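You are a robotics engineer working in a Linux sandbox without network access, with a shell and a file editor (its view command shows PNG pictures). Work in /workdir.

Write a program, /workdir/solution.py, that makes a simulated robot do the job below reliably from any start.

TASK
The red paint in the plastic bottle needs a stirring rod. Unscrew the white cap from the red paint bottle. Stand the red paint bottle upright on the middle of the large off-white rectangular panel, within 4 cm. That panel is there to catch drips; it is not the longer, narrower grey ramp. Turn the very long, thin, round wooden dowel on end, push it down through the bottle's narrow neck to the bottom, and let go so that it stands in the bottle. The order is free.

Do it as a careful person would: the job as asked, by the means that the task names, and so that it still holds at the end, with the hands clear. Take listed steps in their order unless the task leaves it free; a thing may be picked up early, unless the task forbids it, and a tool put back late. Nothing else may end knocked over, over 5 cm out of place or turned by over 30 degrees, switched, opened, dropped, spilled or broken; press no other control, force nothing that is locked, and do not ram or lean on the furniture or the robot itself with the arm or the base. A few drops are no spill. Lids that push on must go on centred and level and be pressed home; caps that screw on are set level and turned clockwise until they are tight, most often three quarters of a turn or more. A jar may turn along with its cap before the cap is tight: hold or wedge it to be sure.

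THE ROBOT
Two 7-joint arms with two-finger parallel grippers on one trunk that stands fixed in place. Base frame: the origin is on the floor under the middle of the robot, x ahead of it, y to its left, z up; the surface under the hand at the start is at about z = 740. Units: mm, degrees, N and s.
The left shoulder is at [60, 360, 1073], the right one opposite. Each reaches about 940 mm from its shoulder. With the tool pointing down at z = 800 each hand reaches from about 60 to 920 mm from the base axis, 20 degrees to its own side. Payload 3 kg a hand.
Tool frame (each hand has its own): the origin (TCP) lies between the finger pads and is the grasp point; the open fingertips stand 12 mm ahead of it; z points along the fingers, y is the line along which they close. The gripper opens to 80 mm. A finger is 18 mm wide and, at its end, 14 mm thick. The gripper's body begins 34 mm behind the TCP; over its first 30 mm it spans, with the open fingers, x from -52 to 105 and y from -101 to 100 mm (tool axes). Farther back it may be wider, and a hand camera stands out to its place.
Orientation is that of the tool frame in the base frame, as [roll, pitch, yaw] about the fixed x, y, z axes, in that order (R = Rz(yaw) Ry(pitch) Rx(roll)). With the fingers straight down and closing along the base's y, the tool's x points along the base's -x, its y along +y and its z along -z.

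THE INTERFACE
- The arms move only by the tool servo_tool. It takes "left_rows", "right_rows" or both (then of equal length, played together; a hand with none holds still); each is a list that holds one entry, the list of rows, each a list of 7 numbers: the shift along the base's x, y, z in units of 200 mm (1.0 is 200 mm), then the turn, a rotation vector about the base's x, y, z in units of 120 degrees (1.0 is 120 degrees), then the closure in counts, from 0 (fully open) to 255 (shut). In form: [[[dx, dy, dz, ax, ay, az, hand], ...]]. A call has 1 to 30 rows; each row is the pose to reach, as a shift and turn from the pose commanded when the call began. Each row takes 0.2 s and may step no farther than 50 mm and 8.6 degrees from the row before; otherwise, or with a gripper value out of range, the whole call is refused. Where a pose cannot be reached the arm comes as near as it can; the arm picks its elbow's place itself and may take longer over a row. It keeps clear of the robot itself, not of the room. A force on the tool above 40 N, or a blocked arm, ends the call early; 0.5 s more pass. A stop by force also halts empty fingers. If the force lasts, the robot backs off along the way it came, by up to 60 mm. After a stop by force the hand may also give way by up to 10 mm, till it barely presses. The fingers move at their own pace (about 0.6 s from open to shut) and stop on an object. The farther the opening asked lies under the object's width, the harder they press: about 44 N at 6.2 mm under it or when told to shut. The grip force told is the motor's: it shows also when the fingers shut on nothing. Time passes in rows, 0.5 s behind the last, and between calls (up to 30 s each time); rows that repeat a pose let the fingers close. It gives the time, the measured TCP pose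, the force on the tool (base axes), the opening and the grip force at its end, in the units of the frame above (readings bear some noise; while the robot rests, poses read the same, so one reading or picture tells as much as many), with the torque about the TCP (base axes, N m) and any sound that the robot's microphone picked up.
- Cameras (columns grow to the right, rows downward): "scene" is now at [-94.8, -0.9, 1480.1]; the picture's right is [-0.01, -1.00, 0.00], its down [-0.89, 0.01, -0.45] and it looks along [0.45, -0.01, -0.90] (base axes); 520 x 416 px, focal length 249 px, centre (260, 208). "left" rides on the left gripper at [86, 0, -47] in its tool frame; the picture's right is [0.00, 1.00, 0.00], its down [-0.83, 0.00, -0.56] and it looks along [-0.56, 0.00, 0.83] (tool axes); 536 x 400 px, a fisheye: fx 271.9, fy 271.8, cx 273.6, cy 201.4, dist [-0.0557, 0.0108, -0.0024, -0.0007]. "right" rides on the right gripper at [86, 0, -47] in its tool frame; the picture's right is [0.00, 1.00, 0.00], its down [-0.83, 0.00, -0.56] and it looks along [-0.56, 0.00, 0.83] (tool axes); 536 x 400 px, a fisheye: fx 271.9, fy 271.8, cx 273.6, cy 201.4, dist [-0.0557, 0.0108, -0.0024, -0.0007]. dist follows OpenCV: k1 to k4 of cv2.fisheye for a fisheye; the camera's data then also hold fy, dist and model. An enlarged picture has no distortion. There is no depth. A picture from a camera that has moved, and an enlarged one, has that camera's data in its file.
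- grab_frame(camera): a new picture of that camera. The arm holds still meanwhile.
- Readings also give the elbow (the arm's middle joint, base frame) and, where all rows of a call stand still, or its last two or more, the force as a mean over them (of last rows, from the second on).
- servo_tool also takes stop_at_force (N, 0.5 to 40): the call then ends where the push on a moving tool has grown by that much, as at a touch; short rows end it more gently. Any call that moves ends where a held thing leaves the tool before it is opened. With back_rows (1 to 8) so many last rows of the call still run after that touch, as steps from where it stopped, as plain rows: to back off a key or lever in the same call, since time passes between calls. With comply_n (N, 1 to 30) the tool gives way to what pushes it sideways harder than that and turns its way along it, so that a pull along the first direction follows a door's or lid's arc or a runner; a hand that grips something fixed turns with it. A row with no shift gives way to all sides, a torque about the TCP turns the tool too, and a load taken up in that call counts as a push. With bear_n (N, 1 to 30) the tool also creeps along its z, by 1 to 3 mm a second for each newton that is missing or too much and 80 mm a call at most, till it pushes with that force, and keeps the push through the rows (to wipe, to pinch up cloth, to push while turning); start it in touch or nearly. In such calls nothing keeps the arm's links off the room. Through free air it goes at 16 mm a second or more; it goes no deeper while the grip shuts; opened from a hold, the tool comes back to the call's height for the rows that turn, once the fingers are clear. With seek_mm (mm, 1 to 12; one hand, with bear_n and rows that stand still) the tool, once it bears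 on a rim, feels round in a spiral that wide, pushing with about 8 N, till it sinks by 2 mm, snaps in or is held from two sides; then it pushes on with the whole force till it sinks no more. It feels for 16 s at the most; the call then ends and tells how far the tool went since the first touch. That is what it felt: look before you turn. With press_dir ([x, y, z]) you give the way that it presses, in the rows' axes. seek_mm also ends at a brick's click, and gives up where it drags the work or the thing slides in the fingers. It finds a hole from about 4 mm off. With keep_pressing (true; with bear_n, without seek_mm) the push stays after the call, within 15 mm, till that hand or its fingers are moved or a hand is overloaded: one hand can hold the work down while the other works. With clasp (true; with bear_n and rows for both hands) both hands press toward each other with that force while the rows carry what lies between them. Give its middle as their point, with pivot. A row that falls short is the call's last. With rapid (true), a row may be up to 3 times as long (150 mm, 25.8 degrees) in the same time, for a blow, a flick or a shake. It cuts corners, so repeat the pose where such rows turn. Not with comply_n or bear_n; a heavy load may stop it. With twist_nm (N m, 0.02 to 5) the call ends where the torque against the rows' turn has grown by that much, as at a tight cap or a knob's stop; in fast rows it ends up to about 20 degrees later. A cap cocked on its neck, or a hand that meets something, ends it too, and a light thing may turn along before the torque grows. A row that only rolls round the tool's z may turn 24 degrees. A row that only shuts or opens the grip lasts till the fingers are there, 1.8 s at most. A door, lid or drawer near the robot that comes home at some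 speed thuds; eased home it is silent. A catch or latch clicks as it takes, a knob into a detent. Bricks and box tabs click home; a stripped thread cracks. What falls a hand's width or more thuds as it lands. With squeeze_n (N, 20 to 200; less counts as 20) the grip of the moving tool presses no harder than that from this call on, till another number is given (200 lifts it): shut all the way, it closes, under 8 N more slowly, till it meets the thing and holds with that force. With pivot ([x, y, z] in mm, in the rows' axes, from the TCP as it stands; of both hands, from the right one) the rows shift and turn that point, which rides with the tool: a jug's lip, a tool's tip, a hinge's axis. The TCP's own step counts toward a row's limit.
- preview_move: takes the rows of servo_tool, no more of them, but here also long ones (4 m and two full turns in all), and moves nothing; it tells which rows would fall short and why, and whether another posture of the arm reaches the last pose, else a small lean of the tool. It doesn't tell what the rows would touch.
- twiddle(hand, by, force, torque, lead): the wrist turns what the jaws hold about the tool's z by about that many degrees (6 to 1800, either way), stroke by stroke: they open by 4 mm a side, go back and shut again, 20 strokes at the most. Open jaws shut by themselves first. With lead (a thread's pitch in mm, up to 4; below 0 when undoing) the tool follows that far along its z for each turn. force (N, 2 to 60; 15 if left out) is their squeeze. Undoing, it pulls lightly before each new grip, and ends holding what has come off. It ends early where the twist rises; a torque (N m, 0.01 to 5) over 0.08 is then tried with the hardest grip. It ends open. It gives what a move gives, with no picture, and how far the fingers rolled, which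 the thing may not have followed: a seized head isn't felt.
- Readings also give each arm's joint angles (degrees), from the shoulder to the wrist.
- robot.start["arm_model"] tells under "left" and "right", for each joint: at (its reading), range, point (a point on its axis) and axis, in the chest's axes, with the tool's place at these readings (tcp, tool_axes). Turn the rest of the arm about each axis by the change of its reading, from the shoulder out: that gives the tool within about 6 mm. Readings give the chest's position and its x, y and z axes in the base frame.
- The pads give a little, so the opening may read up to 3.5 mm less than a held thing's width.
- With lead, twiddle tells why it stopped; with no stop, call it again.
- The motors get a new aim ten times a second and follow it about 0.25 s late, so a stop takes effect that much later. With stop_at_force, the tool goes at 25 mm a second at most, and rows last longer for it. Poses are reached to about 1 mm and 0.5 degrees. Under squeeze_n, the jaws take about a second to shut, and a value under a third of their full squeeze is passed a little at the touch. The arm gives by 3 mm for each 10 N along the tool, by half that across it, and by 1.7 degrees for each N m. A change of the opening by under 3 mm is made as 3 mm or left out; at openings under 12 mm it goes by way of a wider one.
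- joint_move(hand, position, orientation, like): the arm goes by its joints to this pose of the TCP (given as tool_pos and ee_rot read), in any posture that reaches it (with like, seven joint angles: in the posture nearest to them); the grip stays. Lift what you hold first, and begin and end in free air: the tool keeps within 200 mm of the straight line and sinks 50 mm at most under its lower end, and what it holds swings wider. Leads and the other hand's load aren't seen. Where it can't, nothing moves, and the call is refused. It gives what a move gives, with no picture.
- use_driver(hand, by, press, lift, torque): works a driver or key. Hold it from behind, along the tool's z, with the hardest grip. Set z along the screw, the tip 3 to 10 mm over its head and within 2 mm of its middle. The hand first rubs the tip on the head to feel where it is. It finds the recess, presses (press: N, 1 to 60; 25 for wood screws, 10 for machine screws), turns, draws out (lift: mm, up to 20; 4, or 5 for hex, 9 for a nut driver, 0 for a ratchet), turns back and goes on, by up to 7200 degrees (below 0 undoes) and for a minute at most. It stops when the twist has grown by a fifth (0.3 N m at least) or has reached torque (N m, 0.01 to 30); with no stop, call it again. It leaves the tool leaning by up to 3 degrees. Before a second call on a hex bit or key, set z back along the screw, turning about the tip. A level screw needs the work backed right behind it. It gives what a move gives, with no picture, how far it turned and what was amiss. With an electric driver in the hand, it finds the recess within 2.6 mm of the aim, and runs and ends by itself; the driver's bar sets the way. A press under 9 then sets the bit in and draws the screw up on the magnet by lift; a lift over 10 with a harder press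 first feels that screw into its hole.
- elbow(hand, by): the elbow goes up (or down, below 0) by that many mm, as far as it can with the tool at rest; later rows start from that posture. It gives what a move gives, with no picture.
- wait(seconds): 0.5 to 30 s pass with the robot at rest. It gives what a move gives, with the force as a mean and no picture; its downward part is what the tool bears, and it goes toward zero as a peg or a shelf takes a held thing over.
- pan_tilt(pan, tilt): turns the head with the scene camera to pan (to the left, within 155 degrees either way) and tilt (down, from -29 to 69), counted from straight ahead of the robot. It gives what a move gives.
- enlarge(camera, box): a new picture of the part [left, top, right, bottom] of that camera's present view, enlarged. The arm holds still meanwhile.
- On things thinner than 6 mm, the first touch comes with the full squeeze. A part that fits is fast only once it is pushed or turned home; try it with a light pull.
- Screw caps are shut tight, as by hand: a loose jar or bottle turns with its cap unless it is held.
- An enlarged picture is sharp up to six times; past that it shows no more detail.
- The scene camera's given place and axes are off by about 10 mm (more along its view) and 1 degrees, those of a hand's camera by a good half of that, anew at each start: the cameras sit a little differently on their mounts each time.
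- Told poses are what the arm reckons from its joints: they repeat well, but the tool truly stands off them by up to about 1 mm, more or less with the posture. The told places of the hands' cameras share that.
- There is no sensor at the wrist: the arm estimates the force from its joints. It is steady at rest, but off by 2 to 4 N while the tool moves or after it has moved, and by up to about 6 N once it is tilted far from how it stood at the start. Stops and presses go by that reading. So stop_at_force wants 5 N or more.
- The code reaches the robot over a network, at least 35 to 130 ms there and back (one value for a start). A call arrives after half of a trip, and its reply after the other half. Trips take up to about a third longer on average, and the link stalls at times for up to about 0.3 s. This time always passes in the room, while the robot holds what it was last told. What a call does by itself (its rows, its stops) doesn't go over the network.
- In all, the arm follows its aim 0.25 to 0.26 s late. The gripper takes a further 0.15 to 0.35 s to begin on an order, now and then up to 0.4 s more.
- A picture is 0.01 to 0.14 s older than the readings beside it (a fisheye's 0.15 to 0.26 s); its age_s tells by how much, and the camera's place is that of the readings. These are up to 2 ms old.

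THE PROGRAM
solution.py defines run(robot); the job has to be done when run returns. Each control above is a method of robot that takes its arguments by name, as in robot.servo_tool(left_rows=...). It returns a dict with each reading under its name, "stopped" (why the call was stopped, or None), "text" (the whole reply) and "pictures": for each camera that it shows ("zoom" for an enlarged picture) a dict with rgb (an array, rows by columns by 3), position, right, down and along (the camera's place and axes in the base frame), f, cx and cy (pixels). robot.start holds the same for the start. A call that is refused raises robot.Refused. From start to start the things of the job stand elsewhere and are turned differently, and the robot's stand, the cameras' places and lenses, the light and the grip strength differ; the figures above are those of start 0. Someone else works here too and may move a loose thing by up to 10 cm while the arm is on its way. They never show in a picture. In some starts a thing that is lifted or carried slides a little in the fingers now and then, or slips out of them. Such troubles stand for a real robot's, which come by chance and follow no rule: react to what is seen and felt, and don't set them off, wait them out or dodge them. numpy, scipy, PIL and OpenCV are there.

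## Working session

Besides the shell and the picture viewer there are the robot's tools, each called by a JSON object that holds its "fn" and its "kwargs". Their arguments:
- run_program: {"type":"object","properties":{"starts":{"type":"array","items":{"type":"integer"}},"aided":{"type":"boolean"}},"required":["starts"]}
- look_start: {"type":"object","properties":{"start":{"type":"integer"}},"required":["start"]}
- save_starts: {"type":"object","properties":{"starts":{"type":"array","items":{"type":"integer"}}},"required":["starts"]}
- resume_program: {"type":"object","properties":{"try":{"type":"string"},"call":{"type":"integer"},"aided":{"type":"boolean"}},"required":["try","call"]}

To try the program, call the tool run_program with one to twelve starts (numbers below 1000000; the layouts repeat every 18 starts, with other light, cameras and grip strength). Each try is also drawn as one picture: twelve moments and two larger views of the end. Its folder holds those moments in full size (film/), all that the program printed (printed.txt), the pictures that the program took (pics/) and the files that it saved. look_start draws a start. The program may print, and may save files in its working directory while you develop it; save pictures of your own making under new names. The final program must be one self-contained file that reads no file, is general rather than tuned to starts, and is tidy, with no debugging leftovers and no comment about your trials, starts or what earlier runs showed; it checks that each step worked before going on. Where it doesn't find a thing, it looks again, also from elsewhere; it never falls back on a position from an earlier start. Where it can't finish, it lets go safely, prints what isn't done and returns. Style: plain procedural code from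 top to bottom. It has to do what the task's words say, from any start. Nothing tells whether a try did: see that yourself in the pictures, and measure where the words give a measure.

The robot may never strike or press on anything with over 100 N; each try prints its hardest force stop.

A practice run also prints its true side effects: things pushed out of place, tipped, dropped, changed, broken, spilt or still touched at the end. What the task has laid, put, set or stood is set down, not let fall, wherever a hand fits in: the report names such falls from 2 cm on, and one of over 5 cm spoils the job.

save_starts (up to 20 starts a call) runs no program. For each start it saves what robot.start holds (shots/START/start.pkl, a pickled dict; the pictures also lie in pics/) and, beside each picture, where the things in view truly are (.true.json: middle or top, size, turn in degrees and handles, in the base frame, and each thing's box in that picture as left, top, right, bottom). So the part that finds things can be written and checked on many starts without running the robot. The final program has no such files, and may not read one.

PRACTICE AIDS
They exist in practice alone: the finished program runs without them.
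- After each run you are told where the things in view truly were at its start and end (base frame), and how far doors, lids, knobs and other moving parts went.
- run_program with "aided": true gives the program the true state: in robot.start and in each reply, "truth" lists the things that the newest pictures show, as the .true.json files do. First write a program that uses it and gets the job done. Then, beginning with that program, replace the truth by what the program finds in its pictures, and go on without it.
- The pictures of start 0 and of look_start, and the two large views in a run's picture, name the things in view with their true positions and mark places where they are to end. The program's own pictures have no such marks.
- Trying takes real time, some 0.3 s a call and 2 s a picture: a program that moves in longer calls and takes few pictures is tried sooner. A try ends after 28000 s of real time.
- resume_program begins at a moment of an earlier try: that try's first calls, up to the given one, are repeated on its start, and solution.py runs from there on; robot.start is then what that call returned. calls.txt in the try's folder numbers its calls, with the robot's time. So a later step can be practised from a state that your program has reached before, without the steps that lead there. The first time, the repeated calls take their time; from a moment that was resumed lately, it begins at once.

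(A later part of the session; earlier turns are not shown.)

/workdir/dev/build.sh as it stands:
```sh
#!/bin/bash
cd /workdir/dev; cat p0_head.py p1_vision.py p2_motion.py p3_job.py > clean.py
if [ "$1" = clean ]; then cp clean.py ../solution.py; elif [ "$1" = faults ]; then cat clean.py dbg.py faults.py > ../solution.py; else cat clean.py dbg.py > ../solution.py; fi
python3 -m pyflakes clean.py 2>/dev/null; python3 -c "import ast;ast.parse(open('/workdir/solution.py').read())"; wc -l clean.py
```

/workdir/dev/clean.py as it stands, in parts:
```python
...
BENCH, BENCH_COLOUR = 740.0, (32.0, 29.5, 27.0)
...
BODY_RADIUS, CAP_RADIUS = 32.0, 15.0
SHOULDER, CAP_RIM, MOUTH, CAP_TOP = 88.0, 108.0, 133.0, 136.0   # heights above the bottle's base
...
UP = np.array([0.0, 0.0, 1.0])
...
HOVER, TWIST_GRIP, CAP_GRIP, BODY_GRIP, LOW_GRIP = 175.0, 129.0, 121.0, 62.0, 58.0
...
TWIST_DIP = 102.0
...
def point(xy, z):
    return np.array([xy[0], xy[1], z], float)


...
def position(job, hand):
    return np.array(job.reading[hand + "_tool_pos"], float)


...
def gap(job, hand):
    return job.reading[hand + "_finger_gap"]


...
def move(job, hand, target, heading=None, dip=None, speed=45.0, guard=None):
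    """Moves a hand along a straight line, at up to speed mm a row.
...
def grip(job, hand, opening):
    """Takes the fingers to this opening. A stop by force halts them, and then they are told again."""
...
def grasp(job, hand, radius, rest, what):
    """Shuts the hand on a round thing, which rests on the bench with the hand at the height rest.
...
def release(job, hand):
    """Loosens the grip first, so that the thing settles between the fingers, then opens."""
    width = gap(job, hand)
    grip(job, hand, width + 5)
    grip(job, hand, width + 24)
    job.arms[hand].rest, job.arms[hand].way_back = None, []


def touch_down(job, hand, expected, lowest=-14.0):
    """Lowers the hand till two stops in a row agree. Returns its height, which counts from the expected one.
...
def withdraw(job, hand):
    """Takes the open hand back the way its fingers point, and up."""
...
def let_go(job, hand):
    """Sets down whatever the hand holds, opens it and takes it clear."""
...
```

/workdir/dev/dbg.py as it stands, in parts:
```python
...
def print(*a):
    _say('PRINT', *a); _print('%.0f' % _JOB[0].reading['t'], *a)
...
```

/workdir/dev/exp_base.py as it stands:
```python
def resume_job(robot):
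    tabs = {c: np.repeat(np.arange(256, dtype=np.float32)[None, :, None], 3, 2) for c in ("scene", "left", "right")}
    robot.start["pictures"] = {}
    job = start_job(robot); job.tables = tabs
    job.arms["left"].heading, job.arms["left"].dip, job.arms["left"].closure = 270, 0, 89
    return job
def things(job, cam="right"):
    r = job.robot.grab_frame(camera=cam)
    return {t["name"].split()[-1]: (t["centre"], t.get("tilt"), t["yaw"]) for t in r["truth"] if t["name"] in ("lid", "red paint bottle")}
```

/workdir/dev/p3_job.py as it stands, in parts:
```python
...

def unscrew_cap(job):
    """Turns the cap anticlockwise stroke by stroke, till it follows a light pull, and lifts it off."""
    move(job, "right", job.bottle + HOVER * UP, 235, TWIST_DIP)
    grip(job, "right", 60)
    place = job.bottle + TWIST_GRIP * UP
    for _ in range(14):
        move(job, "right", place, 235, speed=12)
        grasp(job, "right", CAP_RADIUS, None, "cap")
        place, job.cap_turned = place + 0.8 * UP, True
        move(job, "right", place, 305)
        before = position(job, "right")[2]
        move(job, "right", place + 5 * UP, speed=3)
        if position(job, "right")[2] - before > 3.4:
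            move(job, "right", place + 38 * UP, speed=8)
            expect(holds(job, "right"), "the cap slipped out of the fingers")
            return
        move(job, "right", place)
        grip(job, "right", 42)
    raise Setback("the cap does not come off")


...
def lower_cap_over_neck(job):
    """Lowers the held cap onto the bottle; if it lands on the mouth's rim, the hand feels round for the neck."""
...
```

```bash
cd /workdir; cat dev/p0_head.py; cat dev/p2_motion.py; cat dev/exp_base.py; tail -30 solution.py
```

```text
"""Open the red paint bottle, stand the dowel in it and put it on the off-white panel.

The right hand brings the closed bottle to a clear spot that both arms reach. There the left hand
holds its body from the side while the right unscrews the cap, sets it down, and pushes the dowel
in. The left hand then carries the bottle to the panel.

Units are mm and degrees, in the base frame. A hand's attitude is a heading and a dip: dip 90 has the
fingers straight down with the camera toward the heading, dip 0 has them level with the camera on top.
"""
from types import SimpleNamespace

import cv2
import numpy as np
from scipy.spatial.transform import Rotation

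BENCH, BENCH_COLOUR = 740.0, (32.0, 29.5, 27.0)
PANEL_LENGTH, PANEL_WIDTH, PANEL_THICKNESS = 160.0, 100.0, 8.0
DOWEL_LENGTH, DOWEL_RADIUS = 281.0, 2.5
BODY_RADIUS, CAP_RADIUS = 32.0, 15.0
SHOULDER, CAP_RIM, MOUTH, CAP_TOP = 88.0, 108.0, 133.0, 136.0   # heights above the bottle's base

# The bottle from the base up, as cones: (height, radius, height, radius, look).
OTHER, RED, WHITE = 0, 1, 2
OPEN_BOTTLE = [(0, 32, 9, 32, RED), (9, 32, 75, 32, OTHER), (75, 32, 84, 32, RED), (84, 32, 103, 13, RED),
               (103, 15, 105.5, 15, OTHER), (105.5, 12, MOUTH, 12, RED)]
CLOSED_BOTTLE = OPEN_BOTTLE[:4] + [(103, 15, CAP_TOP, 15, WHITE)]

# The part of the bench that is searched, and the part where both arms reach well: x from, x to, y from, y to.
AREA = (200.0, 920.0, -640.0, 860.0)
SHARED = (390.0, 580.0, -90.0, 160.0)
MAP_STEP = 2.0
UP = np.array([0.0, 0.0, 1.0])

# Places from which each hand looks down on the bench, and the headings from which it looks at the cap.
VIEW_HEIGHT = 1165.0
VIEWS = {"left": [(390, 400), (470, 200), (450, 620), (320, 300)],
         "right": [(390, -150), (470, -40), (470, -300), (320, -220)]}
PARKED = {"left": (390, 600), "right": (390, -330)}
CAP_HEADINGS = {"left": (215, 170, 125), "right": (145, 190, 235)}
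RIGHT_SHOULDER, RIGHT_REACH = (60.0, -360.0), 750.0

# Heights of the grasp point above the bottle's base. A level hand passes under the one that twists the cap at
# LOW_GRIP, and clears the panel at BODY_GRIP.
HOVER, TWIST_GRIP, CAP_GRIP, BODY_GRIP, LOW_GRIP = 175.0, 129.0, 121.0, 62.0, 58.0
CARRY_HEIGHT = BENCH + PANEL_THICKNESS + 8
FINGERTIP = 12.0

# The cap is twisted with the fingers aslant, so that its ribs do not wedge in the grooves of their pads.
TWIST_DIP = 102.0

# The room that a step needs, as discs: (map, toward the hand's heading, to its left, radius).
BOTTLE_ROOM = [("specks", 0, 0, 40), ("specks", 0, -45, 30), ("specks", -55, 0, 38), ("tall", -65, 0, 108),
               ("tall", -170, 0, 70)]
CAP_ROOM = [("specks", 0, 0, 38), ("things", 0, 35, 22), ("things", 0, -35, 22), ("tall", 0, 0, 55),
            ("tall", 90, 0, 35)]
PICK_ROOM = [("things", 0, 25, 16), ("things", 0, -25, 16), ("tall", 0, 78, 32), ("tall", 0, -78, 32),
             ("tall", 85, 0, 60), ("tall", -25, 0, 36)]

# The hand with its wrist, as boxes in the tool's axes: (x from, x to, y from, y to, z from, z to).
HAND_BOXES = [(-14, 14, -58, 58, -36, 14), (-26, 26, -106, 106, -105, -30), (-56, 110, -34, 34, -110, -34),
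              (-56, 75, -60, 60, -200, -100)]


class Setback(Exception):
    """A step did not come out as it should."""


def expect(condition, trouble):
    if not condition:
        raise Setback(trouble)


# ---------------------------------------------------------------- moving and looking

def attitude(heading, dip):
    (c, s), (level, down) = toward(heading), toward(dip)
    x, z = np.array([c * down, s * down, level]), np.array([c * level, s * level, -down])
    return Rotation.from_matrix(np.c_[x, np.cross(z, x), z])


def position(job, hand):
    return np.array(job.reading[hand + "_tool_pos"], float)


def orientation(job, hand):
    return Rotation.from_euler("xyz", job.reading[hand + "_ee_rot"], degrees=True)


def gap(job, hand):
    return job.reading[hand + "_finger_gap"]


def start_job(robot):
    """Everything the program keeps track of. For each arm that is the pose it was last told to take."""
    job = SimpleNamespace(robot=robot, reading=robot.start, arms={}, bottle=None, panel=None, dowel=None,
                          dowel_home=None, maps=None, spot=None, cap=None, cap_turned=False, empty_neck=None,
                          tables={camera: colour_table(pic) for camera, pic in robot.start["pictures"].items()})
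    for hand in ("left", "right"):
        job.arms[hand] = SimpleNamespace(
            position=position(job, hand), orientation=orientation(job, hand), closure=0,
            heading=heading_of(orientation(job, hand).apply([1, 0, 0])), dip=90.0,
            camera_error=None,   # how far off the hand's camera places things, in the tool's axes
            rest=None,           # while it holds something: its height with that thing on the bench
            way_back=[])         # while it holds something: the poses that lead back to where that was
    return job


def move(job, hand, target, heading=None, dip=None, speed=45.0, guard=None):
    """Moves a hand along a straight line, at up to speed mm a row.

    With a guard (N) the move may end at a touch, and tells whether it did; any other stop is a setback."""
    arm = job.arms[hand]
    start = np.r_[arm.position, arm.heading, arm.dip]
    change = np.r_[target, arm.heading if heading is None else heading, arm.dip if dip is None else dip] - start
    if abs(change).max() < 0.3:
        return False
    steps = max(np.linalg.norm(change[:3]) / speed, np.linalg.norm(change[3:]) / 7.5, 1.0)
    steps *= 1 if guard else np.pi / 2
    calls = int(np.ceil(steps / 30))
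    shares = np.linspace(0, 1, int(np.ceil(steps / calls)) + 1)
    shares = shares if guard else (1 - np.cos(np.pi * shares)) / 2
    options = {"stop_at_force": guard} if guard else {}
    for call in range(calls):
        poses = start + np.outer(call + shares, change / calls)
        turns = Rotation.concatenate([attitude(*pose[3:]) for pose in poses])
        rows = np.c_[(poses[:, :3] - arm.position) / 200,
                     (turns * arm.orientation.inv()).as_rotvec(degrees=True) / 120]
        rows = [row + [arm.closure] for row in rows[1:].tolist()]
        job.reading = job.robot.servo_tool(**{hand + "_rows": [rows]}, **options)
        arm.position, arm.orientation, (arm.heading, arm.dip) = poses[-1, :3], turns[-1], poses[-1, 3:]
        stopped = job.reading["stopped"]
        misses = np.degrees((turns * orientation(job, hand).inv()).magnitude())
        if stopped or np.linalg.norm(position(job, hand) - arm.position) > 10 or misses[-1] > 5:
            arm.position, arm.orientation = position(job, hand), orientation(job, hand)
            arm.heading, arm.dip = poses[misses.argmin(), 3:]
            expect(stopped, f"the {hand} hand does not reach its place")
            expect("left the tool" not in stopped, f"the {hand} hand lost what it held")
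            expect(guard, f"the {hand} hand met something")
            return True
    return False


def grip(job, hand, opening):
    """Takes the fingers to this opening. A stop by force halts them, and then they are told again."""
    arm = job.arms[hand]
    closure = int(round(255 * (1 - min(opening, 80) / 80)))
    if closure == arm.closure:
        return
    arm.closure = closure
    for _ in range(3):
        job.reading = job.robot.servo_tool(**{hand + "_rows": [[[0, 0, 0, 0, 0, 0, closure]]]})
        if not job.reading["stopped"]:
            return
        arm.position, arm.orientation = position(job, hand), orientation(job, hand)


def holds(job, hand):
    """Whether something keeps the fingers from closing as far as they were told to."""
    return gap(job, hand) > 80 * (1 - job.arms[hand].closure / 255) + 1.5


def grasp(job, hand, radius, rest, what):
    """Shuts the hand on a round thing, which rests on the bench with the hand at the height rest.

    The fingers are told to close only as far as their full force needs, lest they shoot it out past their tips."""
    width = 2 * radius
    grip(job, hand, max(width - 12, 0))
    expect(holds(job, hand) and width - 4 < gap(job, hand) < width + 2.5, f"the hand missed the {what}")
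    job.arms[hand].rest = rest


def release(job, hand):
    """Loosens the grip first, so that the thing settles between the fingers, then opens."""
    width = gap(job, hand)
    grip(job, hand, width + 5)
    grip(job, hand, width + 24)
    job.arms[hand].rest, job.arms[hand].way_back = None, []


def touch_down(job, hand, expected, lowest=-14.0):
    """Lowers the hand till two stops in a row agree. Returns its height, which counts from the expected one.

    It goes no lower than lowest, counted in the same way."""
    xy = job.arms[hand].position[:2]
    for above, speed in ((8, 3.0), (2.5, 1.0)):
        if position(job, hand)[2] > expected + above + 1:
            move(job, hand, point(xy, expected + above), speed=speed, guard=6)
    last = np.inf
    for _ in range(8):
        touched = move(job, hand, point(xy, expected + lowest), speed=0.5, guard=5)
        height = position(job, hand)[2]
        if not touched or last - height < 1:
            break
        last = height
    return height - expected


def withdraw(job, hand):
    """Takes the open hand back the way its fingers point, and up."""
    arm = job.arms[hand]
    if arm.dip > 45:
        move(job, hand, point(arm.position, max(arm.position[2], BENCH + HOVER)), speed=30)
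    elif arm.position[2] < 1080:
        back = point(-toward(arm.heading), 0)
        move(job, hand, arm.position + 55 * back + 10 * UP, speed=20)
        move(job, hand, point(arm.position + 30 * back, 1090), dip=40)


def let_go(job, hand):
    """Sets down whatever the hand holds, opens it and takes it clear."""
    arm = job.arms[hand]
    while arm.way_back and holds(job, hand):
        move(job, hand, *arm.way_back.pop(), speed=30)
    if arm.rest is not None and holds(job, hand):
        touch_down(job, hand, arm.rest)
    if arm.closure > 0:
        release(job, hand)
    withdraw(job, hand)


def look(job, hand):
    """A new picture of a hand's camera, with the camera's known error taken out."""
    pic = dict(job.robot.grab_frame(camera=hand)["pictures"][hand])
    error = job.arms[hand].camera_error
    pic["position"] = np.array(pic["position"]) - (0 if error is None else orientation(job, hand).apply(error))
    return add_colours(pic, job.tables[hand])


def go_high(job, hand, place):
    """Takes the hand high above this place, fingers down."""
    arm = job.arms[hand]
    if arm.position[2] < 1040:
        move(job, hand, point(arm.position, 1060))
    move(job, hand, point(place, VIEW_HEIGHT), 180, 90)


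def search(job, hands, finder, what, first=None):
    """Looks down from one place after another till finder finds something. Returns that and the picture."""
    for hand in hands:
        for place in ([] if first is None else [first]) + VIEWS[hand]:
            go_high(job, hand, place)
            pic = look(job, hand)
            found = finder(pic)
            if found is not None:
                return found, pic
        go_high(job, hand, PARKED[hand])
    raise Setback(f"the {what} is not to be seen")


def look_from_head(job, target, reach):
    """An enlarged picture of the head's camera that shows reach mm around the target."""
    camera = job.robot.start["pictures"]["scene"]
    sight = target - camera["position"]
    job.robot.pan_tilt(pan=float(np.degrees(np.arctan2(sight[1], sight[0]))),
                       tilt=float(np.degrees(np.arctan2(-sight[2], np.hypot(*sight[:2])))))
    half = camera["f"] * reach / np.linalg.norm(sight)
    box = [camera["cx"] - 1.25 * half, camera["cy"] - half, camera["cx"] + 1.25 * half, camera["cy"] + half]
    reply = job.robot.enlarge(camera="scene", box=[int(round(edge)) for edge in box])
    return add_colours(dict(reply["pictures"]["zoom"]), job.tables["scene"])


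def draw_arm(job, hand, pic, image):
    """Marks in image the pixels that this hand and its forearm may cover."""
    def corners(box):
        return np.array(np.meshgrid(box[:2], box[2:4], box[4:])).reshape(3, -1).T

    for box in HAND_BOXES:
        fill_hull(image, project(pic, position(job, hand) + orientation(job, hand).apply(corners(box))), 1)
    wrist = position(job, hand) + orientation(job, hand).apply([30, 0, -230])
    around = corners((-85, 85) * 3)
    fill_hull(image, project(pic, np.r_[wrist + around, job.reading[hand + "_elbow"] + around]), 1)
    return image

def resume_job(robot):
    tabs = {c: np.repeat(np.arange(256, dtype=np.float32)[None, :, None], 3, 2) for c in ("scene", "left", "right")}
    robot.start["pictures"] = {}
    job = start_job(robot); job.tables = tabs
    job.arms["left"].heading, job.arms["left"].dip, job.arms["left"].closure = 270, 0, 89
    return job
def things(job, cam="right"):
    r = job.robot.grab_frame(camera=cam)
    return {t["name"].split()[-1]: (t["centre"], t.get("tilt"), t["yaw"]) for t in r["truth"] if t["name"] in ("lid", "red paint bottle")}
    if undone:
        print(f"Not done: {', '.join(undone)}.")
    else:
        print("The open bottle stands on the panel with the dowel in it.")

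def resume_job(robot):
    tabs = {c: np.repeat(np.arange(256, dtype=np.float32)[None, :, None], 3, 2) for c in ("scene", "left", "right")}
    robot.start["pictures"] = {}
    job = start_job(robot); job.tables = tabs
    job.arms["left"].heading, job.arms["left"].dip, job.arms["left"].closure = 270, 0, 89
    return job
def things(job, cam="right"):
    r = job.robot.grab_frame(camera=cam)
    return {t["name"].split()[-1]: (t["centre"], t.get("tilt"), t["yaw"]) for t in r["truth"] if t["name"] in ("lid", "red paint bottle")}
def run(robot):
    job = resume_job(robot); arm = job.arms["right"]; arm.closure = 198; job.bottle = np.array([479.2, 39.1, 740.0])
    def tell(tag):
        t = things(job); print(tag, position(job, "right"), gap(job, "right"), job.reading["right_ft_force"], job.reading["right_wrist_torque"], t["bottle"][1], t["lid"])
    lower_cap_over_neck(job); let_go(job, "right"); tell("let go")
    for rep in range(3):
        move(job, "right", job.bottle + HOVER * UP, 235, TWIST_DIP)
        grip(job, "right", 60)
        place = job.bottle + TWIST_GRIP * UP
        move(job, "right", place, 235, speed=12); tell("down")
        grasp(job, "right", CAP_RADIUS, None, "cap"); tell("  grip")
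        place = place + 0.8 * UP
        for h in (255, 280, 305): move(job, "right", place, h); tell("  turned")
        move(job, "right", place + 5 * UP, speed=3); tell("  pulled")
        move(job, "right", place + 38 * UP, speed=8); tell("off")
        lower_cap_over_neck(job); tell("on"); let_go(job, "right")
```

```bash
cd /workdir; python3 - <<'E'
p='dev/p3_job.py'; s=open(p).read()
old=s[s.index('def unscrew_cap(job):'):s.index('        before = position(job, "right")[2]')]
new='''def unscrew_cap(job):
    """Turns the cap anticlockwise stroke by stroke, till it follows a light pull, and lifts it off.

    A cap that has been turned before may lie loose on the neck, so it gets a pull before any further turn."""
    move(job, "right", job.bottle + HOVER * UP, 235, TWIST_DIP)
    grip(job, "right", 60)
    place = job.bottle + TWIST_GRIP * UP
    for stroke in range(14):
        move(job, "right", place, 235, speed=12)
        grasp(job, "right", CAP_RADIUS, None, "cap")
        if stroke > 0 or not job.cap_turned:
            place, job.cap_turned = place + 0.8 * UP, True
            move(job, "right", place, 305)
'''
open(p,'w').write(s.replace(old,new))
E
dev/build.sh clean; cp dev/clean.py dev/final_v9.py; awk 'length>120' dev/clean.py | wc -l
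cat dev/clean.py dev/exp_base.py > solution.py
cat >> solution.py <<'E'
def run(robot):
    job = resume_job(robot); arm = job.arms["right"]; arm.closure = 198; job.bottle = np.array([479.2, 39.1, 740.0]); job.cap_turned = True
    def tell(tag):
        t = things(job); print(tag, position(job, "right"), gap(job, "right"), job.reading["right_ft_force"], job.reading["right_wrist_torque"], t["bottle"][1], t["lid"])
    lower_cap_over_neck(job); let_go(job, "right"); tell("let go")
    for rep in range(4):
        unscrew_cap(job); tell("off")
        lower_cap_over_neck(job); tell("on"); let_go(job, "right"); tell("  let go")
    unscrew_cap(job); tell("off")
    over_bench = point((459, -71), arm.position[2])
    move(job, "right", over_bench, 270, speed=30)
    arm.rest = BENCH + TWIST_GRIP - CAP_RIM
    move(job, "right", point(over_bench, arm.rest + 22), speed=30)
    print(touch_down(job, "right", arm.rest))
    release(job, "right")
    move(job, "right", arm.position + 16 * UP, speed=8); tell("down")
    withdraw(job, "right"); tell("end")
E
ls runs | tail -20
```

```text
1088 clean.py
0
054_start10158
055_start800
055_start801
055_start802
055_start803
055_start804
055_start805
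055_start806
055_start807
055_start808
055_start809
055_start810
055_start811
056_start806
057_start800
058_start10102
059_start10102
060_start806
061_start806
062_start806
```

{"fn": "resume_program", "kwargs": {"try": "055_start806", "call": 86, "aided": true}}

```text
start 806: the program ran to its end; ended at 295 s after 102 calls; force stops 0; side effects: paint red is still touched; picture: runs/063_start806/film.png
truly, at the start (base frame, mm): red paint bottle middle [540.0, 173.0, 806.0], turned 45.0 degrees; spare floor panel middle [508.0, 571.0, 744.0], turned 123.0 degrees; wooden dowel middle [450.0, -172.0, 742.0], turned -30.0 degrees; lid middle [540.0, 173.0, 862.0], turned 45.0 degrees; model skip middle [680.0, 55.0, 763.0], turned 0.0 degrees
truly, at the end (base frame, mm): red paint bottle middle [479.0, 39.0, 806.0], turned 45.0 degrees; spare floor panel middle [508.0, 571.0, 744.0], turned 123.0 degrees; wooden dowel middle [450.0, -172.0, 742.0], turned -30.0 degrees; lid middle [459.0, -71.0, 754.0], turned -1.0 degrees; stray screw middle [632.0, -7.0, 742.0], turned -106.0 degrees; model skip middle [680.0, 55.0, 763.0], turned 0.0 degrees; stray screw middle [641.0, -131.0, 742.0], turned 20.0 degrees; model timber middle [735.0, -88.0, 747.0], turned -85.0 degrees; model timber middle [760.0, -25.0, 747.0], turned -104.0 degrees; spare wheel middle [670.0, -195.0, 751.0], turned -90.0 degrees; model timber middle [750.0, -110.0, 747.0], turned -86.0 degrees; cup of nuts middle [805.0, 65.0, 770.0], turned -90.0 degrees; yellow duster middle [773.0, 206.0, 740.0], its own corners [[673.0, 310.0, 741.0], [667.0, 112.0, 741.0], [866.0, 106.0, 742.0], [872.0, 303.0, 741.0]], 100% lying open; green battery middle [680.0,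 -300.0, 750.0], turned -86.0 degrees; model pallet middle [775.0, -205.0, 745.0], turned -99.0 degrees; paint brush middle [764.0, 341.0, 745.0], turned 5.0 degrees
truly, parts that move: near cab door turns from 0 (shut) to 80 (open) degrees: 0 at the start, 0 to 0 on the way, 0 at the end
let go [479.   40.7 915.1] 52.6 [-0.9, 0.8, -0.8] [-0.22, -0.08, 0.1] 0 ([480.0, 39.0, 866.0], 0, -35.0)
off [479.   39.6 907. ] 29.2 [0.5, -0.8, -1.7] [-0.09, -0.07, 0.1] 0 ([479.0, 40.0, 903.0], 0, -35.0)
on [479.4  39.2 869.4] 29.2 [0.0, 1.7, 0.3] [-0.35, 0.04, 0.14] 0 ([479.0, 39.0, 866.0], 0, -35.0)
  let go [479.5  38.7 915.3] 53.3 [-1.1, 1.0, 0.0] [-0.15, -0.16, -0.07] 0 ([479.0, 39.0, 866.0], 0, -35.0)
off [479.2  39.3 906.4] 29.2 [0.8, -0.6, -0.5] [-0.12, -0.08, 0.06] 0 ([479.0, 39.0, 903.0], 0, -35.0)
on [479.1  38.8 868.7] 29.2 [0.7, -0.1, 1.3] [-0.11, 0.1, 0.18] 0 ([479.0, 39.0, 866.0], 0, -35.0)
  let go [479.2  38.8 914.3] 53.3 [0.3, 0.0, -0.6] [-0.01, 0.06, 0.01] 0 ([479.0, 39.0, 866.0], 0, -35.0)
off [478.9  39.2 907.2] 29.2 [0.2, -0.1, -2.1] [0.06, -0.1, 0.08] 0 ([479.0, 39.0, 904.0], 0, -35.0)
on [479.4  39.1 869.1] 29.2 [0.0, 0.1, 2.1] [-0.12, -0.06, 0.31] 0 ([479.0, 39.0, 866.0], 0, -35.0)
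  let go [479.3  39.  914.2] 53.3 [-1.0, 0.3, -1.3] [-0.17, -0.17, -0.22] 0 ([479.0, 39.0, 866.0], 0, -35.0)
off [479.   39.5 907. ] 29.2 [1.0, 0.2, -1.1] [-0.04, 0.27, 0.01] 0 ([479.0, 39.0, 904.0], 0, -35.0)
on [479.2  39.  868.7] 29.2 [0.3, -0.4, -0.6] [-0.21, -0.17, 0.25] 0 ([479.0, 39.0, 865.0], 0, -36.0)
  let go [479.1  39.  914.6] 53.3 [0.2, -1.1, -1.6] [0.19, -0.02, -0.09] 0 ([479.0, 39.0, 865.0], 0, -36.0)
off [478.9  39.6 906.8] 29.2 [0.2, 0.3, -0.6] [-0.26, 0.01, -0.09] 0 ([479.0, 39.0, 904.0], 0, -36.0)
-3.7999999999999545
down [459.2 -70.3 773. ] 53.3 [0.0, -0.2, -1.0] [-0.09, 0.11, -0.08] 0 ([459.0, -71.0, 754.0], 0, -1.0)
end [459.  -70.5 915.2] 53.3 [-0.8, 0.6, -1.2] [-0.18, -0.01, 0.06] 0 ([459.0, -71.0, 754.0], 0, -1.0)
```

```bash
cd /workdir; dev/build.sh clean; cmp solution.py dev/final_v9.py && echo same
```

```text
1088 clean.py
same
```

{"fn": "run_program", "kwargs": {"starts": [812,813,814,815,816,817,818,819,820,821,822,823]}}

```text
start 812: the program ran to its end; ended at 222 s after 134 calls; force stops 0; side effects: none; picture: runs/064_start812/film.png
truly, at the start (base frame, mm): red paint bottle middle [481.0, 37.0, 806.0], turned -3.0 degrees; spare floor panel middle [492.0, 364.0, 744.0], turned -66.0 degrees; wooden dowel middle [450.0, -222.0, 742.0], turned -30.0 degrees; lid middle [481.0, 37.0, 862.0], turned -3.0 degrees; model skip middle [680.0, 5.0, 763.0], turned 0.0 degrees; spare wheel middle [670.0, -245.0, 751.0], turned -90.0 degrees; model timber middle [735.0, -138.0, 747.0], turned -85.0 degrees; model timber middle [750.0, -160.0, 747.0], turned -86.0 degrees
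truly, at the end (base frame, mm): red paint bottle middle [491.0, 362.0, 814.0], turned -3.0 degrees; spare floor panel middle [492.0, 364.0, 744.0], turned -66.0 degrees; wooden dowel middle [497.0, 361.0, 892.0], turned 178.0 degrees; lid middle [456.0, -73.0, 754.0], turned -119.0 degrees; model skip middle [680.0, 5.0, 763.0], turned 0.0 degrees; spare wheel middle [670.0, -245.0, 751.0], turned -90.0 degrees; model timber middle [735.0, -138.0, 747.0], turned -85.0 degrees; model timber middle [760.0, -75.0, 747.0], turned -104.0 degrees; model timber middle [750.0, -160.0, 747.0], turned -86.0 degrees
truly, parts that move: near cab door turns from 0 (shut) to 80 (open) degrees: 0 at the start, 0 to 0 on the way, 0 at the end; far cab door turns from 0 (shut) to 80 (open) degrees: 0 at the start, 0 to 0 on the way, 0 at the end; truck front wheels turns from 0 (shut) to 360 (open) degrees: -0 at the start, -0 to -0 on the way, -0 at the end
The open bottle stands on the panel with the dowel in it.

start 813: the program ran to its end; ended at 345 s after 207 calls; force stops 0; side effects: none; picture: runs/064_start813/film.png
truly, at the start (base frame, mm): red paint bottle middle [401.0, 151.0, 806.0], turned 122.0 degrees; spare floor panel middle [465.0, 431.0, 744.0], turned -24.0 degrees; wooden dowel middle [450.0, -172.0, 742.0], turned -30.0 degrees; lid middle [401.0, 151.0, 862.0], turned 121.0 degrees
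truly, at the end (base frame, mm): red paint bottle middle [465.0, 428.0, 814.0], turned 125.0 degrees; spare floor panel middle [465.0, 431.0, 744.0], turned -24.0 degrees; wooden dowel middle [458.0, 430.0, 892.0], turned 178.0 degrees; lid middle [433.0, -69.0, 754.0], turned 6.0 degrees; model skip middle [680.0, 55.0, 763.0], turned 0.0 degrees; spare wheel middle [670.0, -195.0, 751.0], turned -90.0 degrees; model timber middle [735.0, -88.0, 747.0], turned -85.0 degrees; model timber middle [750.0, -110.0, 747.0], turned -86.0 degrees; model timber middle [760.0, -25.0, 747.0], turned -104.0 degrees
truly, parts that move: near cab door turns from 0 (shut) to 80 (open) degrees: 0 at the start, 0 to 0.1 on the way, 0.1 at the end; far cab door turns from 0 (shut) to 80 (open) degrees: 0 at the start, 0 to 0 on the way, 0 at the end; truck front wheels turns from 0 (shut) to 360 (open) degrees: -0 at the start, -0 to -0 on the way, -0 at the end
Setback: the dowel did not reach the bottle's bottom.
The open bottle stands on the panel with the dowel in it.

start 814: the program ran to its end; ended at 238 s after 146 calls; force stops 0; side effects: none; picture: runs/064_start814/film.png
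truly, at the start (base frame, mm): red paint bottle middle [567.0, -95.0, 806.0], turned 23.0 degrees; spare floor panel middle [435.0, 119.0, 744.0], turned -74.0 degrees; wooden dowel middle [450.0, -272.0, 742.0], turned -30.0 degrees; far cab door middle [549.0, -595.0, 899.0], turned to 0.0 degrees (shut 0.0, open 80.0); near cab door middle [375.0, -595.0, 899.0], turned to 0.0 degrees (shut 0.0, open 80.0); model truck middle [462.0, -807.0, 885.0], turned -90.0 degrees; green battery middle [680.0, -400.0, 750.0], turned -86.0 degrees; lid middle [567.0, -95.0, 862.0], turned 23.0 degrees; spare wheel middle [670.0, -295.0, 751.0], turned -90.0 degrees; truck front wheels middle [462.0, -615.0, 783.0], turned to -0.0 degrees (shut 0.0, open 360.0)
truly, at the end (base frame, mm): red paint bottle middle [442.0, 117.0, 814.0], turned 22.0 degrees; spare floor panel middle [435.0, 119.0, 744.0], turned -74.0 degrees; wooden dowel middle [442.0, 123.0, 892.0], turned -180.0 degrees; lid middle [438.0, -175.0, 754.0], turned -91.0 degrees; stray screw middle [632.0, -107.0, 742.0], turned -106.0 degrees; model skip middle [680.0, -45.0, 763.0], turned 0.0 degrees; spare wheel middle [670.0, -295.0, 751.0], turned -90.0 degrees; model timber middle [735.0, -188.0, 747.0], turned -85.0 degrees; model timber middle [750.0, -210.0, 747.0], turned -86.0 degrees; model timber middle [760.0, -125.0, 747.0], turned -104.0 degrees
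truly, parts that move: far cab door turns from 0 (shut) to 80 (open) degrees: 0 at the start, 0 to 0 on the way, 0 at the end; near cab door turns from 0 (shut) to 80 (open) degrees: 0 at the start, 0 to 0 on the way, 0 at the end; truck front wheels turns from 0 (shut) to 360 (open) degrees: -0 at the start, -0 to -0 on the way, -0 at the end
The open bottle stands on the panel with the dowel in it.

start 815: the program ran to its end; ended at 241 s after 151 calls; force stops 0; side effects: none; picture: runs/064_start815/film.png
truly, at the start (base frame, mm): red paint bottle middle [412.0, 50.0, 806.0], turned 3.0 degrees; spare floor panel middle [476.0, 311.0, 744.0], turned 21.0 degrees; wooden dowel middle [450.0, -222.0, 742.0], turned -30.0 degrees; spare wheel middle [670.0, -245.0, 751.0], turned -90.0 degrees; model timber middle [735.0, -138.0, 747.0], turned -85.0 degrees; model timber middle [750.0, -160.0, 747.0], turned -86.0 degrees; lid middle [412.0, 50.0, 862.0], turned 3.0 degrees; model pallet middle [775.0, -255.0, 745.0], turned -99.0 degrees; model timber middle [760.0, -75.0, 747.0], turned -104.0 degrees; model skip middle [680.0, 5.0, 763.0], turned 0.0 degrees; green battery middle [680.0, -350.0, 750.0], turned -86.0 degrees; blue model drum middle [895.0, -150.0, 771.0], turned -90.0 degrees; cup of nuts middle [805.0, 15.0, 770.0], turned -90.0 degrees; far cab door middle [549.0, -545.0, 899.0], turned to 0.0 degrees (shut 0.0, open 80.0); blue model drum middle [908.0, -108.0, 771.0], turned -20.0 degrees; model pallet middle [795.0, -375.0, 745.0], turned -69.0 degrees
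truly, at the end (base frame, mm): red paint bottle middle [484.0, 302.0, 814.0], turned 4.0 degrees; spare floor panel middle [476.0, 311.0, 744.0], turned 21.0 degrees; wooden dowel middle [477.0, 302.0, 892.0], turned 176.0 degrees; lid middle [459.0, -69.0, 754.0], turned -113.0 degrees; model skip middle [680.0, 5.0, 763.0], turned 0.0 degrees; spare wheel middle [670.0, -245.0, 751.0], turned -90.0 degrees; model timber middle [735.0, -138.0, 747.0], turned -85.0 degrees; model timber middle [760.0, -75.0, 747.0], turned -104.0 degrees; model timber middle [750.0, -160.0, 747.0], turned -86.0 degrees
truly, parts that move: far cab door turns from 0 (shut) to 80 (open) degrees: 0 at the start, 0 to 0 on the way, 0 at the end; near cab door turns from 0 (shut) to 80 (open) degrees: 0 at the start, 0 to 0 on the way, 0 at the end; truck front wheels turns from 0 (shut) to 360 (open) degrees: -0 at the start, -0 to -0 on the way, -0 at the end
The open bottle stands on the panel with the dowel in it.

start 816: the program ran to its end; ended at 273 s after 175 calls; force stops 0; side effects: none; picture: runs/064_start816/film.png
truly, at the start (base frame, mm): red paint bottle middle [568.0, 34.0, 806.0], turned -50.0 degrees; spare floor panel middle [455.0, 440.0, 744.0], turned 146.0 degrees; wooden dowel middle [450.0, -272.0, 742.0], turned -30.0 degrees; lid middle [568.0, 34.0, 862.0], turned -50.0 degrees; spare wheel middle [670.0, -295.0, 751.0], turned -90.0 degrees; model timber middle [735.0, -188.0, 747.0], turned -85.0 degrees; model timber middle [750.0, -210.0, 747.0], turned -86.0 degrees; model skip middle [680.0, -45.0, 763.0], turned 0.0 degrees; model timber middle [760.0, -125.0, 747.0], turned -104.0 degrees
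truly, at the end (base frame, mm): red paint bottle middle [455.0, 441.0, 814.0], turned -43.0 degrees; spare floor panel middle [455.0, 440.0, 744.0], turned 146.0 degrees; wooden dowel middle [462.0, 441.0, 892.0], turned -178.0 degrees; lid middle [458.0, -70.0, 754.0], turned -162.0 degrees; model skip middle [680.0, -45.0, 763.0], turned 0.0 degrees; model timber middle [735.0, -188.0, 747.0], turned -85.0 degrees; model timber middle [760.0, -125.0, 747.0], turned -104.0 degrees
truly, parts that move: near cab door turns from 0 (shut) to 80 (open) degrees: 0 at the start, 0 to 0 on the way, 0 at the end; far cab door turns from 0 (shut) to 80 (open) degrees: 0 at the start, 0 to 0 on the way, 0 at the end; truck front wheels turns from 0 (shut) to 360 (open) degrees: -0 at the start, -0 to -0 on the way, -0 at the end
The open bottle stands on the panel with the dowel in it.

start 817: the program ran to its end; ended at 259 s after 158 calls; force stops 0; side effects: none; picture: runs/064_start817/film.png
truly, at the start (base frame, mm): red paint bottle middle [454.0, 20.0, 806.0], turned -114.0 degrees; spare floor panel middle [496.0, 521.0, 744.0], turned -42.0 degrees; wooden dowel middle [500.0, -172.0, 742.0], turned -30.0 degrees; lid middle [454.0, 20.0, 862.0], turned -114.0 degrees; spare wheel middle [720.0, -195.0, 751.0], turned -90.0 degrees; far cab door middle [599.0, -495.0, 899.0], turned to 0.0 degrees (shut 0.0, open 80.0); green battery middle [730.0, -300.0, 750.0], turned -86.0 degrees; model timber middle [785.0, -88.0, 747.0], turned -85.0 degrees; model timber middle [800.0, -110.0, 747.0], turned -86.0 degrees; model skip middle [730.0, 55.0, 763.0], turned 0.0 degrees; model pallet middle [825.0, -205.0, 745.0], turned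 -99.0 degrees; model timber middle [810.0, -25.0, 747.0], turned -104.0 degrees; near cab door middle [425.0, -495.0, 899.0], turned to 0.0 degrees (shut 0.0, open 80.0)
truly, at the end (base frame, mm): red paint bottle middle [492.0, 517.0, 814.0], turned -113.0 degrees; spare floor panel middle [496.0, 521.0, 744.0], turned -42.0 degrees; wooden dowel middle [492.0, 523.0, 892.0], turned 177.0 degrees; lid middle [477.0, -72.0, 754.0], turned 132.0 degrees; model skip middle [730.0, 55.0, 763.0], turned 0.0 degrees; spare wheel middle [720.0, -195.0, 751.0], turned -90.0 degrees
truly, parts that move: far cab door turns from 0 (shut) to 80 (open) degrees: 0 at the start, 0 to 0 on the way, 0 at the end; near cab door turns from 0 (shut) to 80 (open) degrees: 0 at the start, 0 to 0 on the way, 0 at the end; truck front wheels turns from 0 (shut) to 360 (open) degrees: -0 at the start, -0 to -0 on the way, -0 at the end
The open bottle stands on the panel with the dowel in it.

start 818: the program ran to its end; ended at 250 s after 157 calls; force stops 0; side effects: none; picture: runs/064_start818/film.png
truly, at the start (base frame, mm): red paint bottle middle [564.0, -103.0, 806.0], turned 85.0 degrees; spare floor panel middle [414.0, 382.0, 744.0], turned -178.0 degrees; wooden dowel middle [450.0, -272.0, 742.0], turned -30.0 degrees; lid middle [564.0, -103.0, 862.0], turned 85.0 degrees; far cab door middle [549.0, -595.0, 899.0], turned to 0.0 degrees (shut 0.0, open 80.0); spare wheel middle [670.0, -295.0, 751.0], turned -90.0 degrees; green battery middle [680.0, -400.0, 750.0], turned -86.0 degrees
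truly, at the end (base frame, mm): red paint bottle middle [407.0, 389.0, 814.0], turned 84.0 degrees; spare floor panel middle [414.0, 382.0, 744.0], turned -178.0 degrees; wooden dowel middle [408.0, 395.0, 892.0], turned 176.0 degrees; lid middle [460.0, -72.0, 754.0], turned -30.0 degrees; model skip middle [680.0, -45.0, 763.0], turned 0.0 degrees; model timber middle [735.0, -188.0, 747.0], turned -85.0 degrees; model timber middle [760.0, -125.0, 747.0], turned -104.0 degrees
truly, parts that move: far cab door turns from 0 (shut) to 80 (open) degrees: 0 at the start, 0 to 0 on the way, 0 at the end; near cab door turns from 0 (shut) to 80 (open) degrees: 0 at the start, 0 to 0 on the way, 0 at the end; truck front wheels turns from 0 (shut) to 360 (open) degrees: -0 at the start, -0 to -0 on the way, -0 at the end
The open bottle stands on the panel with the dowel in it.

start 819: the program ran to its end; ended at 268 s after 169 calls; force stops 0; side effects: none; picture: runs/064_start819/film.png
truly, at the start (base frame, mm): red paint bottle middle [415.0, 277.0, 806.0], turned -8.0 degrees; spare floor panel middle [456.0, 525.0, 744.0], turned 139.0 degrees; wooden dowel middle [450.0, -222.0, 742.0], turned -30.0 degrees; lid middle [415.0, 277.0, 862.0], turned -8.0 degrees; model skip middle [680.0, 5.0, 763.0], turned 0.0 degrees
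truly, at the end (base frame, mm): red paint bottle middle [442.0, 536.0, 814.0], turned -12.0 degrees; spare floor panel middle [456.0, 525.0, 744.0], turned 139.0 degrees; wooden dowel middle [442.0, 543.0, 892.0], turned -179.0 degrees; lid middle [409.0, -70.0, 754.0], turned -122.0 degrees; model skip middle [680.0, 5.0, 763.0], turned 0.0 degrees; spare wheel middle [670.0, -245.0, 751.0], turned -90.0 degrees; model timber middle [735.0, -138.0, 747.0], turned -85.0 degrees; model timber middle [760.0, -75.0, 747.0], turned -104.0 degrees; model timber middle [750.0, -160.0, 747.0], turned -86.0 degrees
truly, parts that move: near cab door turns from 0 (shut) to 80 (open) degrees: 0 at the start, 0 to 0 on the way, 0 at the end; far cab door turns from 0 (shut) to 80 (open) degrees: 0 at the start, 0 to 0 on the way, 0 at the end; truck front wheels turns from 0 (shut) to 360 (open) degrees: -0 at the start, -0 to -0 on the way, -0 at the end; drill switch turns from 0 (shut) to 24 (open) degrees: -0 at the start, -0 to -0 on the way, -0 at the end
The open bottle stands on the panel with the dowel in it.

start 820: the program ran to its end; ended at 236 s after 155 calls; force stops 0; side effects: none; picture: runs/064_start820/film.png
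truly, at the start (base frame, mm): red paint bottle middle [534.0, 103.0, 806.0], turned 145.0 degrees; spare floor panel middle [465.0, 285.0, 744.0], turned -127.0 degrees; wooden dowel middle [450.0, -222.0, 742.0], turned -30.0 degrees; lid middle [534.0, 103.0, 862.0], turned 145.0 degrees; spare wheel middle [670.0, -245.0, 751.0], turned -90.0 degrees
truly, at the end (base frame, mm): red paint bottle middle [464.0, 278.0, 814.0], turned 140.0 degrees; spare floor panel middle [465.0, 285.0, 744.0], turned -127.0 degrees; wooden dowel middle [463.0, 285.0, 892.0], turned 180.0 degrees; lid middle [460.0, -70.0, 754.0], turned 29.0 degrees; model skip middle [680.0, 5.0, 763.0], turned 0.0 degrees; spare wheel middle [670.0, -245.0, 751.0], turned -90.0 degrees; model timber middle [735.0, -138.0, 747.0], turned -85.0 degrees; model timber middle [760.0, -75.0, 747.0], turned -104.0 degrees; model timber middle [750.0, -160.0, 747.0], turned -86.0 degrees
truly, parts that move: near cab door turns from 0 (shut) to 80 (open) degrees: 0 at the start, 0 to 0 on the way, 0 at the end; far cab door turns from 0 (shut) to 80 (open) degrees: 0 at the start, 0 to 0 on the way, 0 at the end; truck front wheels turns from 0 (shut) to 360 (open) degrees: -0 at the start, -0 to -0 on the way, -0 at the end
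The open bottle stands on the panel with the dowel in it.

start 821: the program ran to its end; ended at 252 s after 158 calls; force stops 0; side effects: none; picture: runs/064_start821/film.png
truly, at the start (base frame, mm): red paint bottle middle [578.0, 136.0, 806.0], turned 126.0 degrees; spare floor panel middle [509.0, 434.0, 744.0], turned 58.0 degrees; wooden dowel middle [500.0, -222.0, 742.0], turned -30.0 degrees; lid middle [578.0, 136.0, 862.0], turned 126.0 degrees; paint brush middle [814.0, 291.0, 745.0], turned 5.0 degrees; model skip middle [730.0, 5.0, 763.0], turned 0.0 degrees; paint stirrer middle [841.0, 334.0, 744.0], turned -10.0 degrees
truly, at the end (base frame, mm): red paint bottle middle [505.0, 425.0, 814.0], turned 128.0 degrees; spare floor panel middle [509.0, 434.0, 744.0], turned 58.0 degrees; wooden dowel middle [506.0, 432.0, 892.0], turned 178.0 degrees; lid middle [472.0, -70.0, 754.0], turned 14.0 degrees; model skip middle [730.0, 5.0, 763.0], turned 0.0 degrees; spare wheel middle [720.0, -245.0, 751.0], turned -90.0 degrees
truly, parts that move: near cab door turns from 0 (shut) to 80 (open) degrees: 0 at the start, 0 to 0 on the way, 0 at the end; far cab door turns from 0 (shut) to 80 (open) degrees: 0 at the start, 0 to 0 on the way, 0 at the end; truck front wheels turns from 0 (shut) to 360 (open) degrees: -0 at the start, -0 to -0 on the way, -0 at the end
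The open bottle stands on the panel with the dowel in it.

start 822: the program ran to its end; ended at 256 s after 163 calls; force stops 0; side effects: none; picture: runs/064_start822/film.png
truly, at the start (base frame, mm): red paint bottle middle [547.0, 92.0, 806.0], turned -95.0 degrees; spare floor panel middle [531.0, 474.0, 744.0], turned -3.0 degrees; wooden dowel middle [500.0, -272.0, 742.0], turned -30.0 degrees; lid middle [547.0, 92.0, 862.0], turned -95.0 degrees; model skip middle [730.0, -45.0, 763.0], turned 0.0 degrees; model timber middle [785.0, -188.0, 747.0], turned -85.0 degrees; model timber middle [810.0, -125.0, 747.0], turned -104.0 degrees; cup of nuts middle [855.0, -35.0, 770.0], turned -90.0 degrees; model timber middle [800.0, -210.0, 747.0], turned -86.0 degrees; spare wheel middle [720.0, -295.0, 751.0], turned -90.0 degrees; paint brush middle [814.0, 241.0, 745.0], turned 5.0 degrees
truly, at the end (base frame, mm): red paint bottle middle [520.0, 468.0, 814.0], turned -98.0 degrees; spare floor panel middle [531.0, 474.0, 744.0], turned -3.0 degrees; wooden dowel middle [519.0, 475.0, 892.0], turned 179.0 degrees; lid middle [470.0, -72.0, 754.0], turned 148.0 degrees; model skip middle [730.0, -45.0, 763.0], turned 0.0 degrees
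truly, parts that move: near cab door turns from 0 (shut) to 80 (open) degrees: 0 at the start, 0 to 0 on the way, 0 at the end; far cab door turns from 0 (shut) to 80 (open) degrees: 0 at the start, 0 to 0 on the way, 0 at the end; truck front wheels turns from 0 (shut) to 360 (open) degrees: -0 at the start, -0 to -0 on the way, -0 at the end; drill switch turns from 0 (shut) to 24 (open) degrees: -0 at the start, -0 to -0 on the way, -0 at the end
The open bottle stands on the panel with the dowel in it.

start 823: the program ran to its end; ended at 278 s after 174 calls; force stops 0; side effects: none; picture: runs/064_start823/film.png
truly, at the start (base frame, mm): red paint bottle middle [512.0, 330.0, 806.0], turned -118.0 degrees; spare floor panel middle [479.0, 492.0, 744.0], turned -139.0 degrees; wooden dowel middle [500.0, -172.0, 742.0], turned -30.0 degrees; lid middle [512.0, 330.0, 862.0], turned -118.0 degrees; model skip middle [730.0, 55.0, 763.0], turned 0.0 degrees
truly, at the end (base frame, mm): red paint bottle middle [471.0, 493.0, 814.0], turned -114.0 degrees; spare floor panel middle [479.0, 492.0, 744.0], turned -139.0 degrees; wooden dowel middle [472.0, 499.0, 892.0], turned -179.0 degrees; lid middle [467.0, -70.0, 754.0], turned 124.0 degrees; model skip middle [730.0, 55.0, 763.0], turned 0.0 degrees; spare wheel middle [720.0, -195.0, 751.0], turned -90.0 degrees
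truly, parts that move: near cab door turns from 0 (shut) to 80 (open) degrees: 0 at the start, 0 to 0 on the way, 0 at the end; far cab door turns from 0 (shut) to 80 (open) degrees: 0 at the start, 0 to 0 on the way, 0 at the end; truck front wheels turns from 0 (shut) to 360 (open) degrees: -0 at the start, -0 to -0 on the way, -0 at the end
The open bottle stands on the panel with the dowel in it.
```

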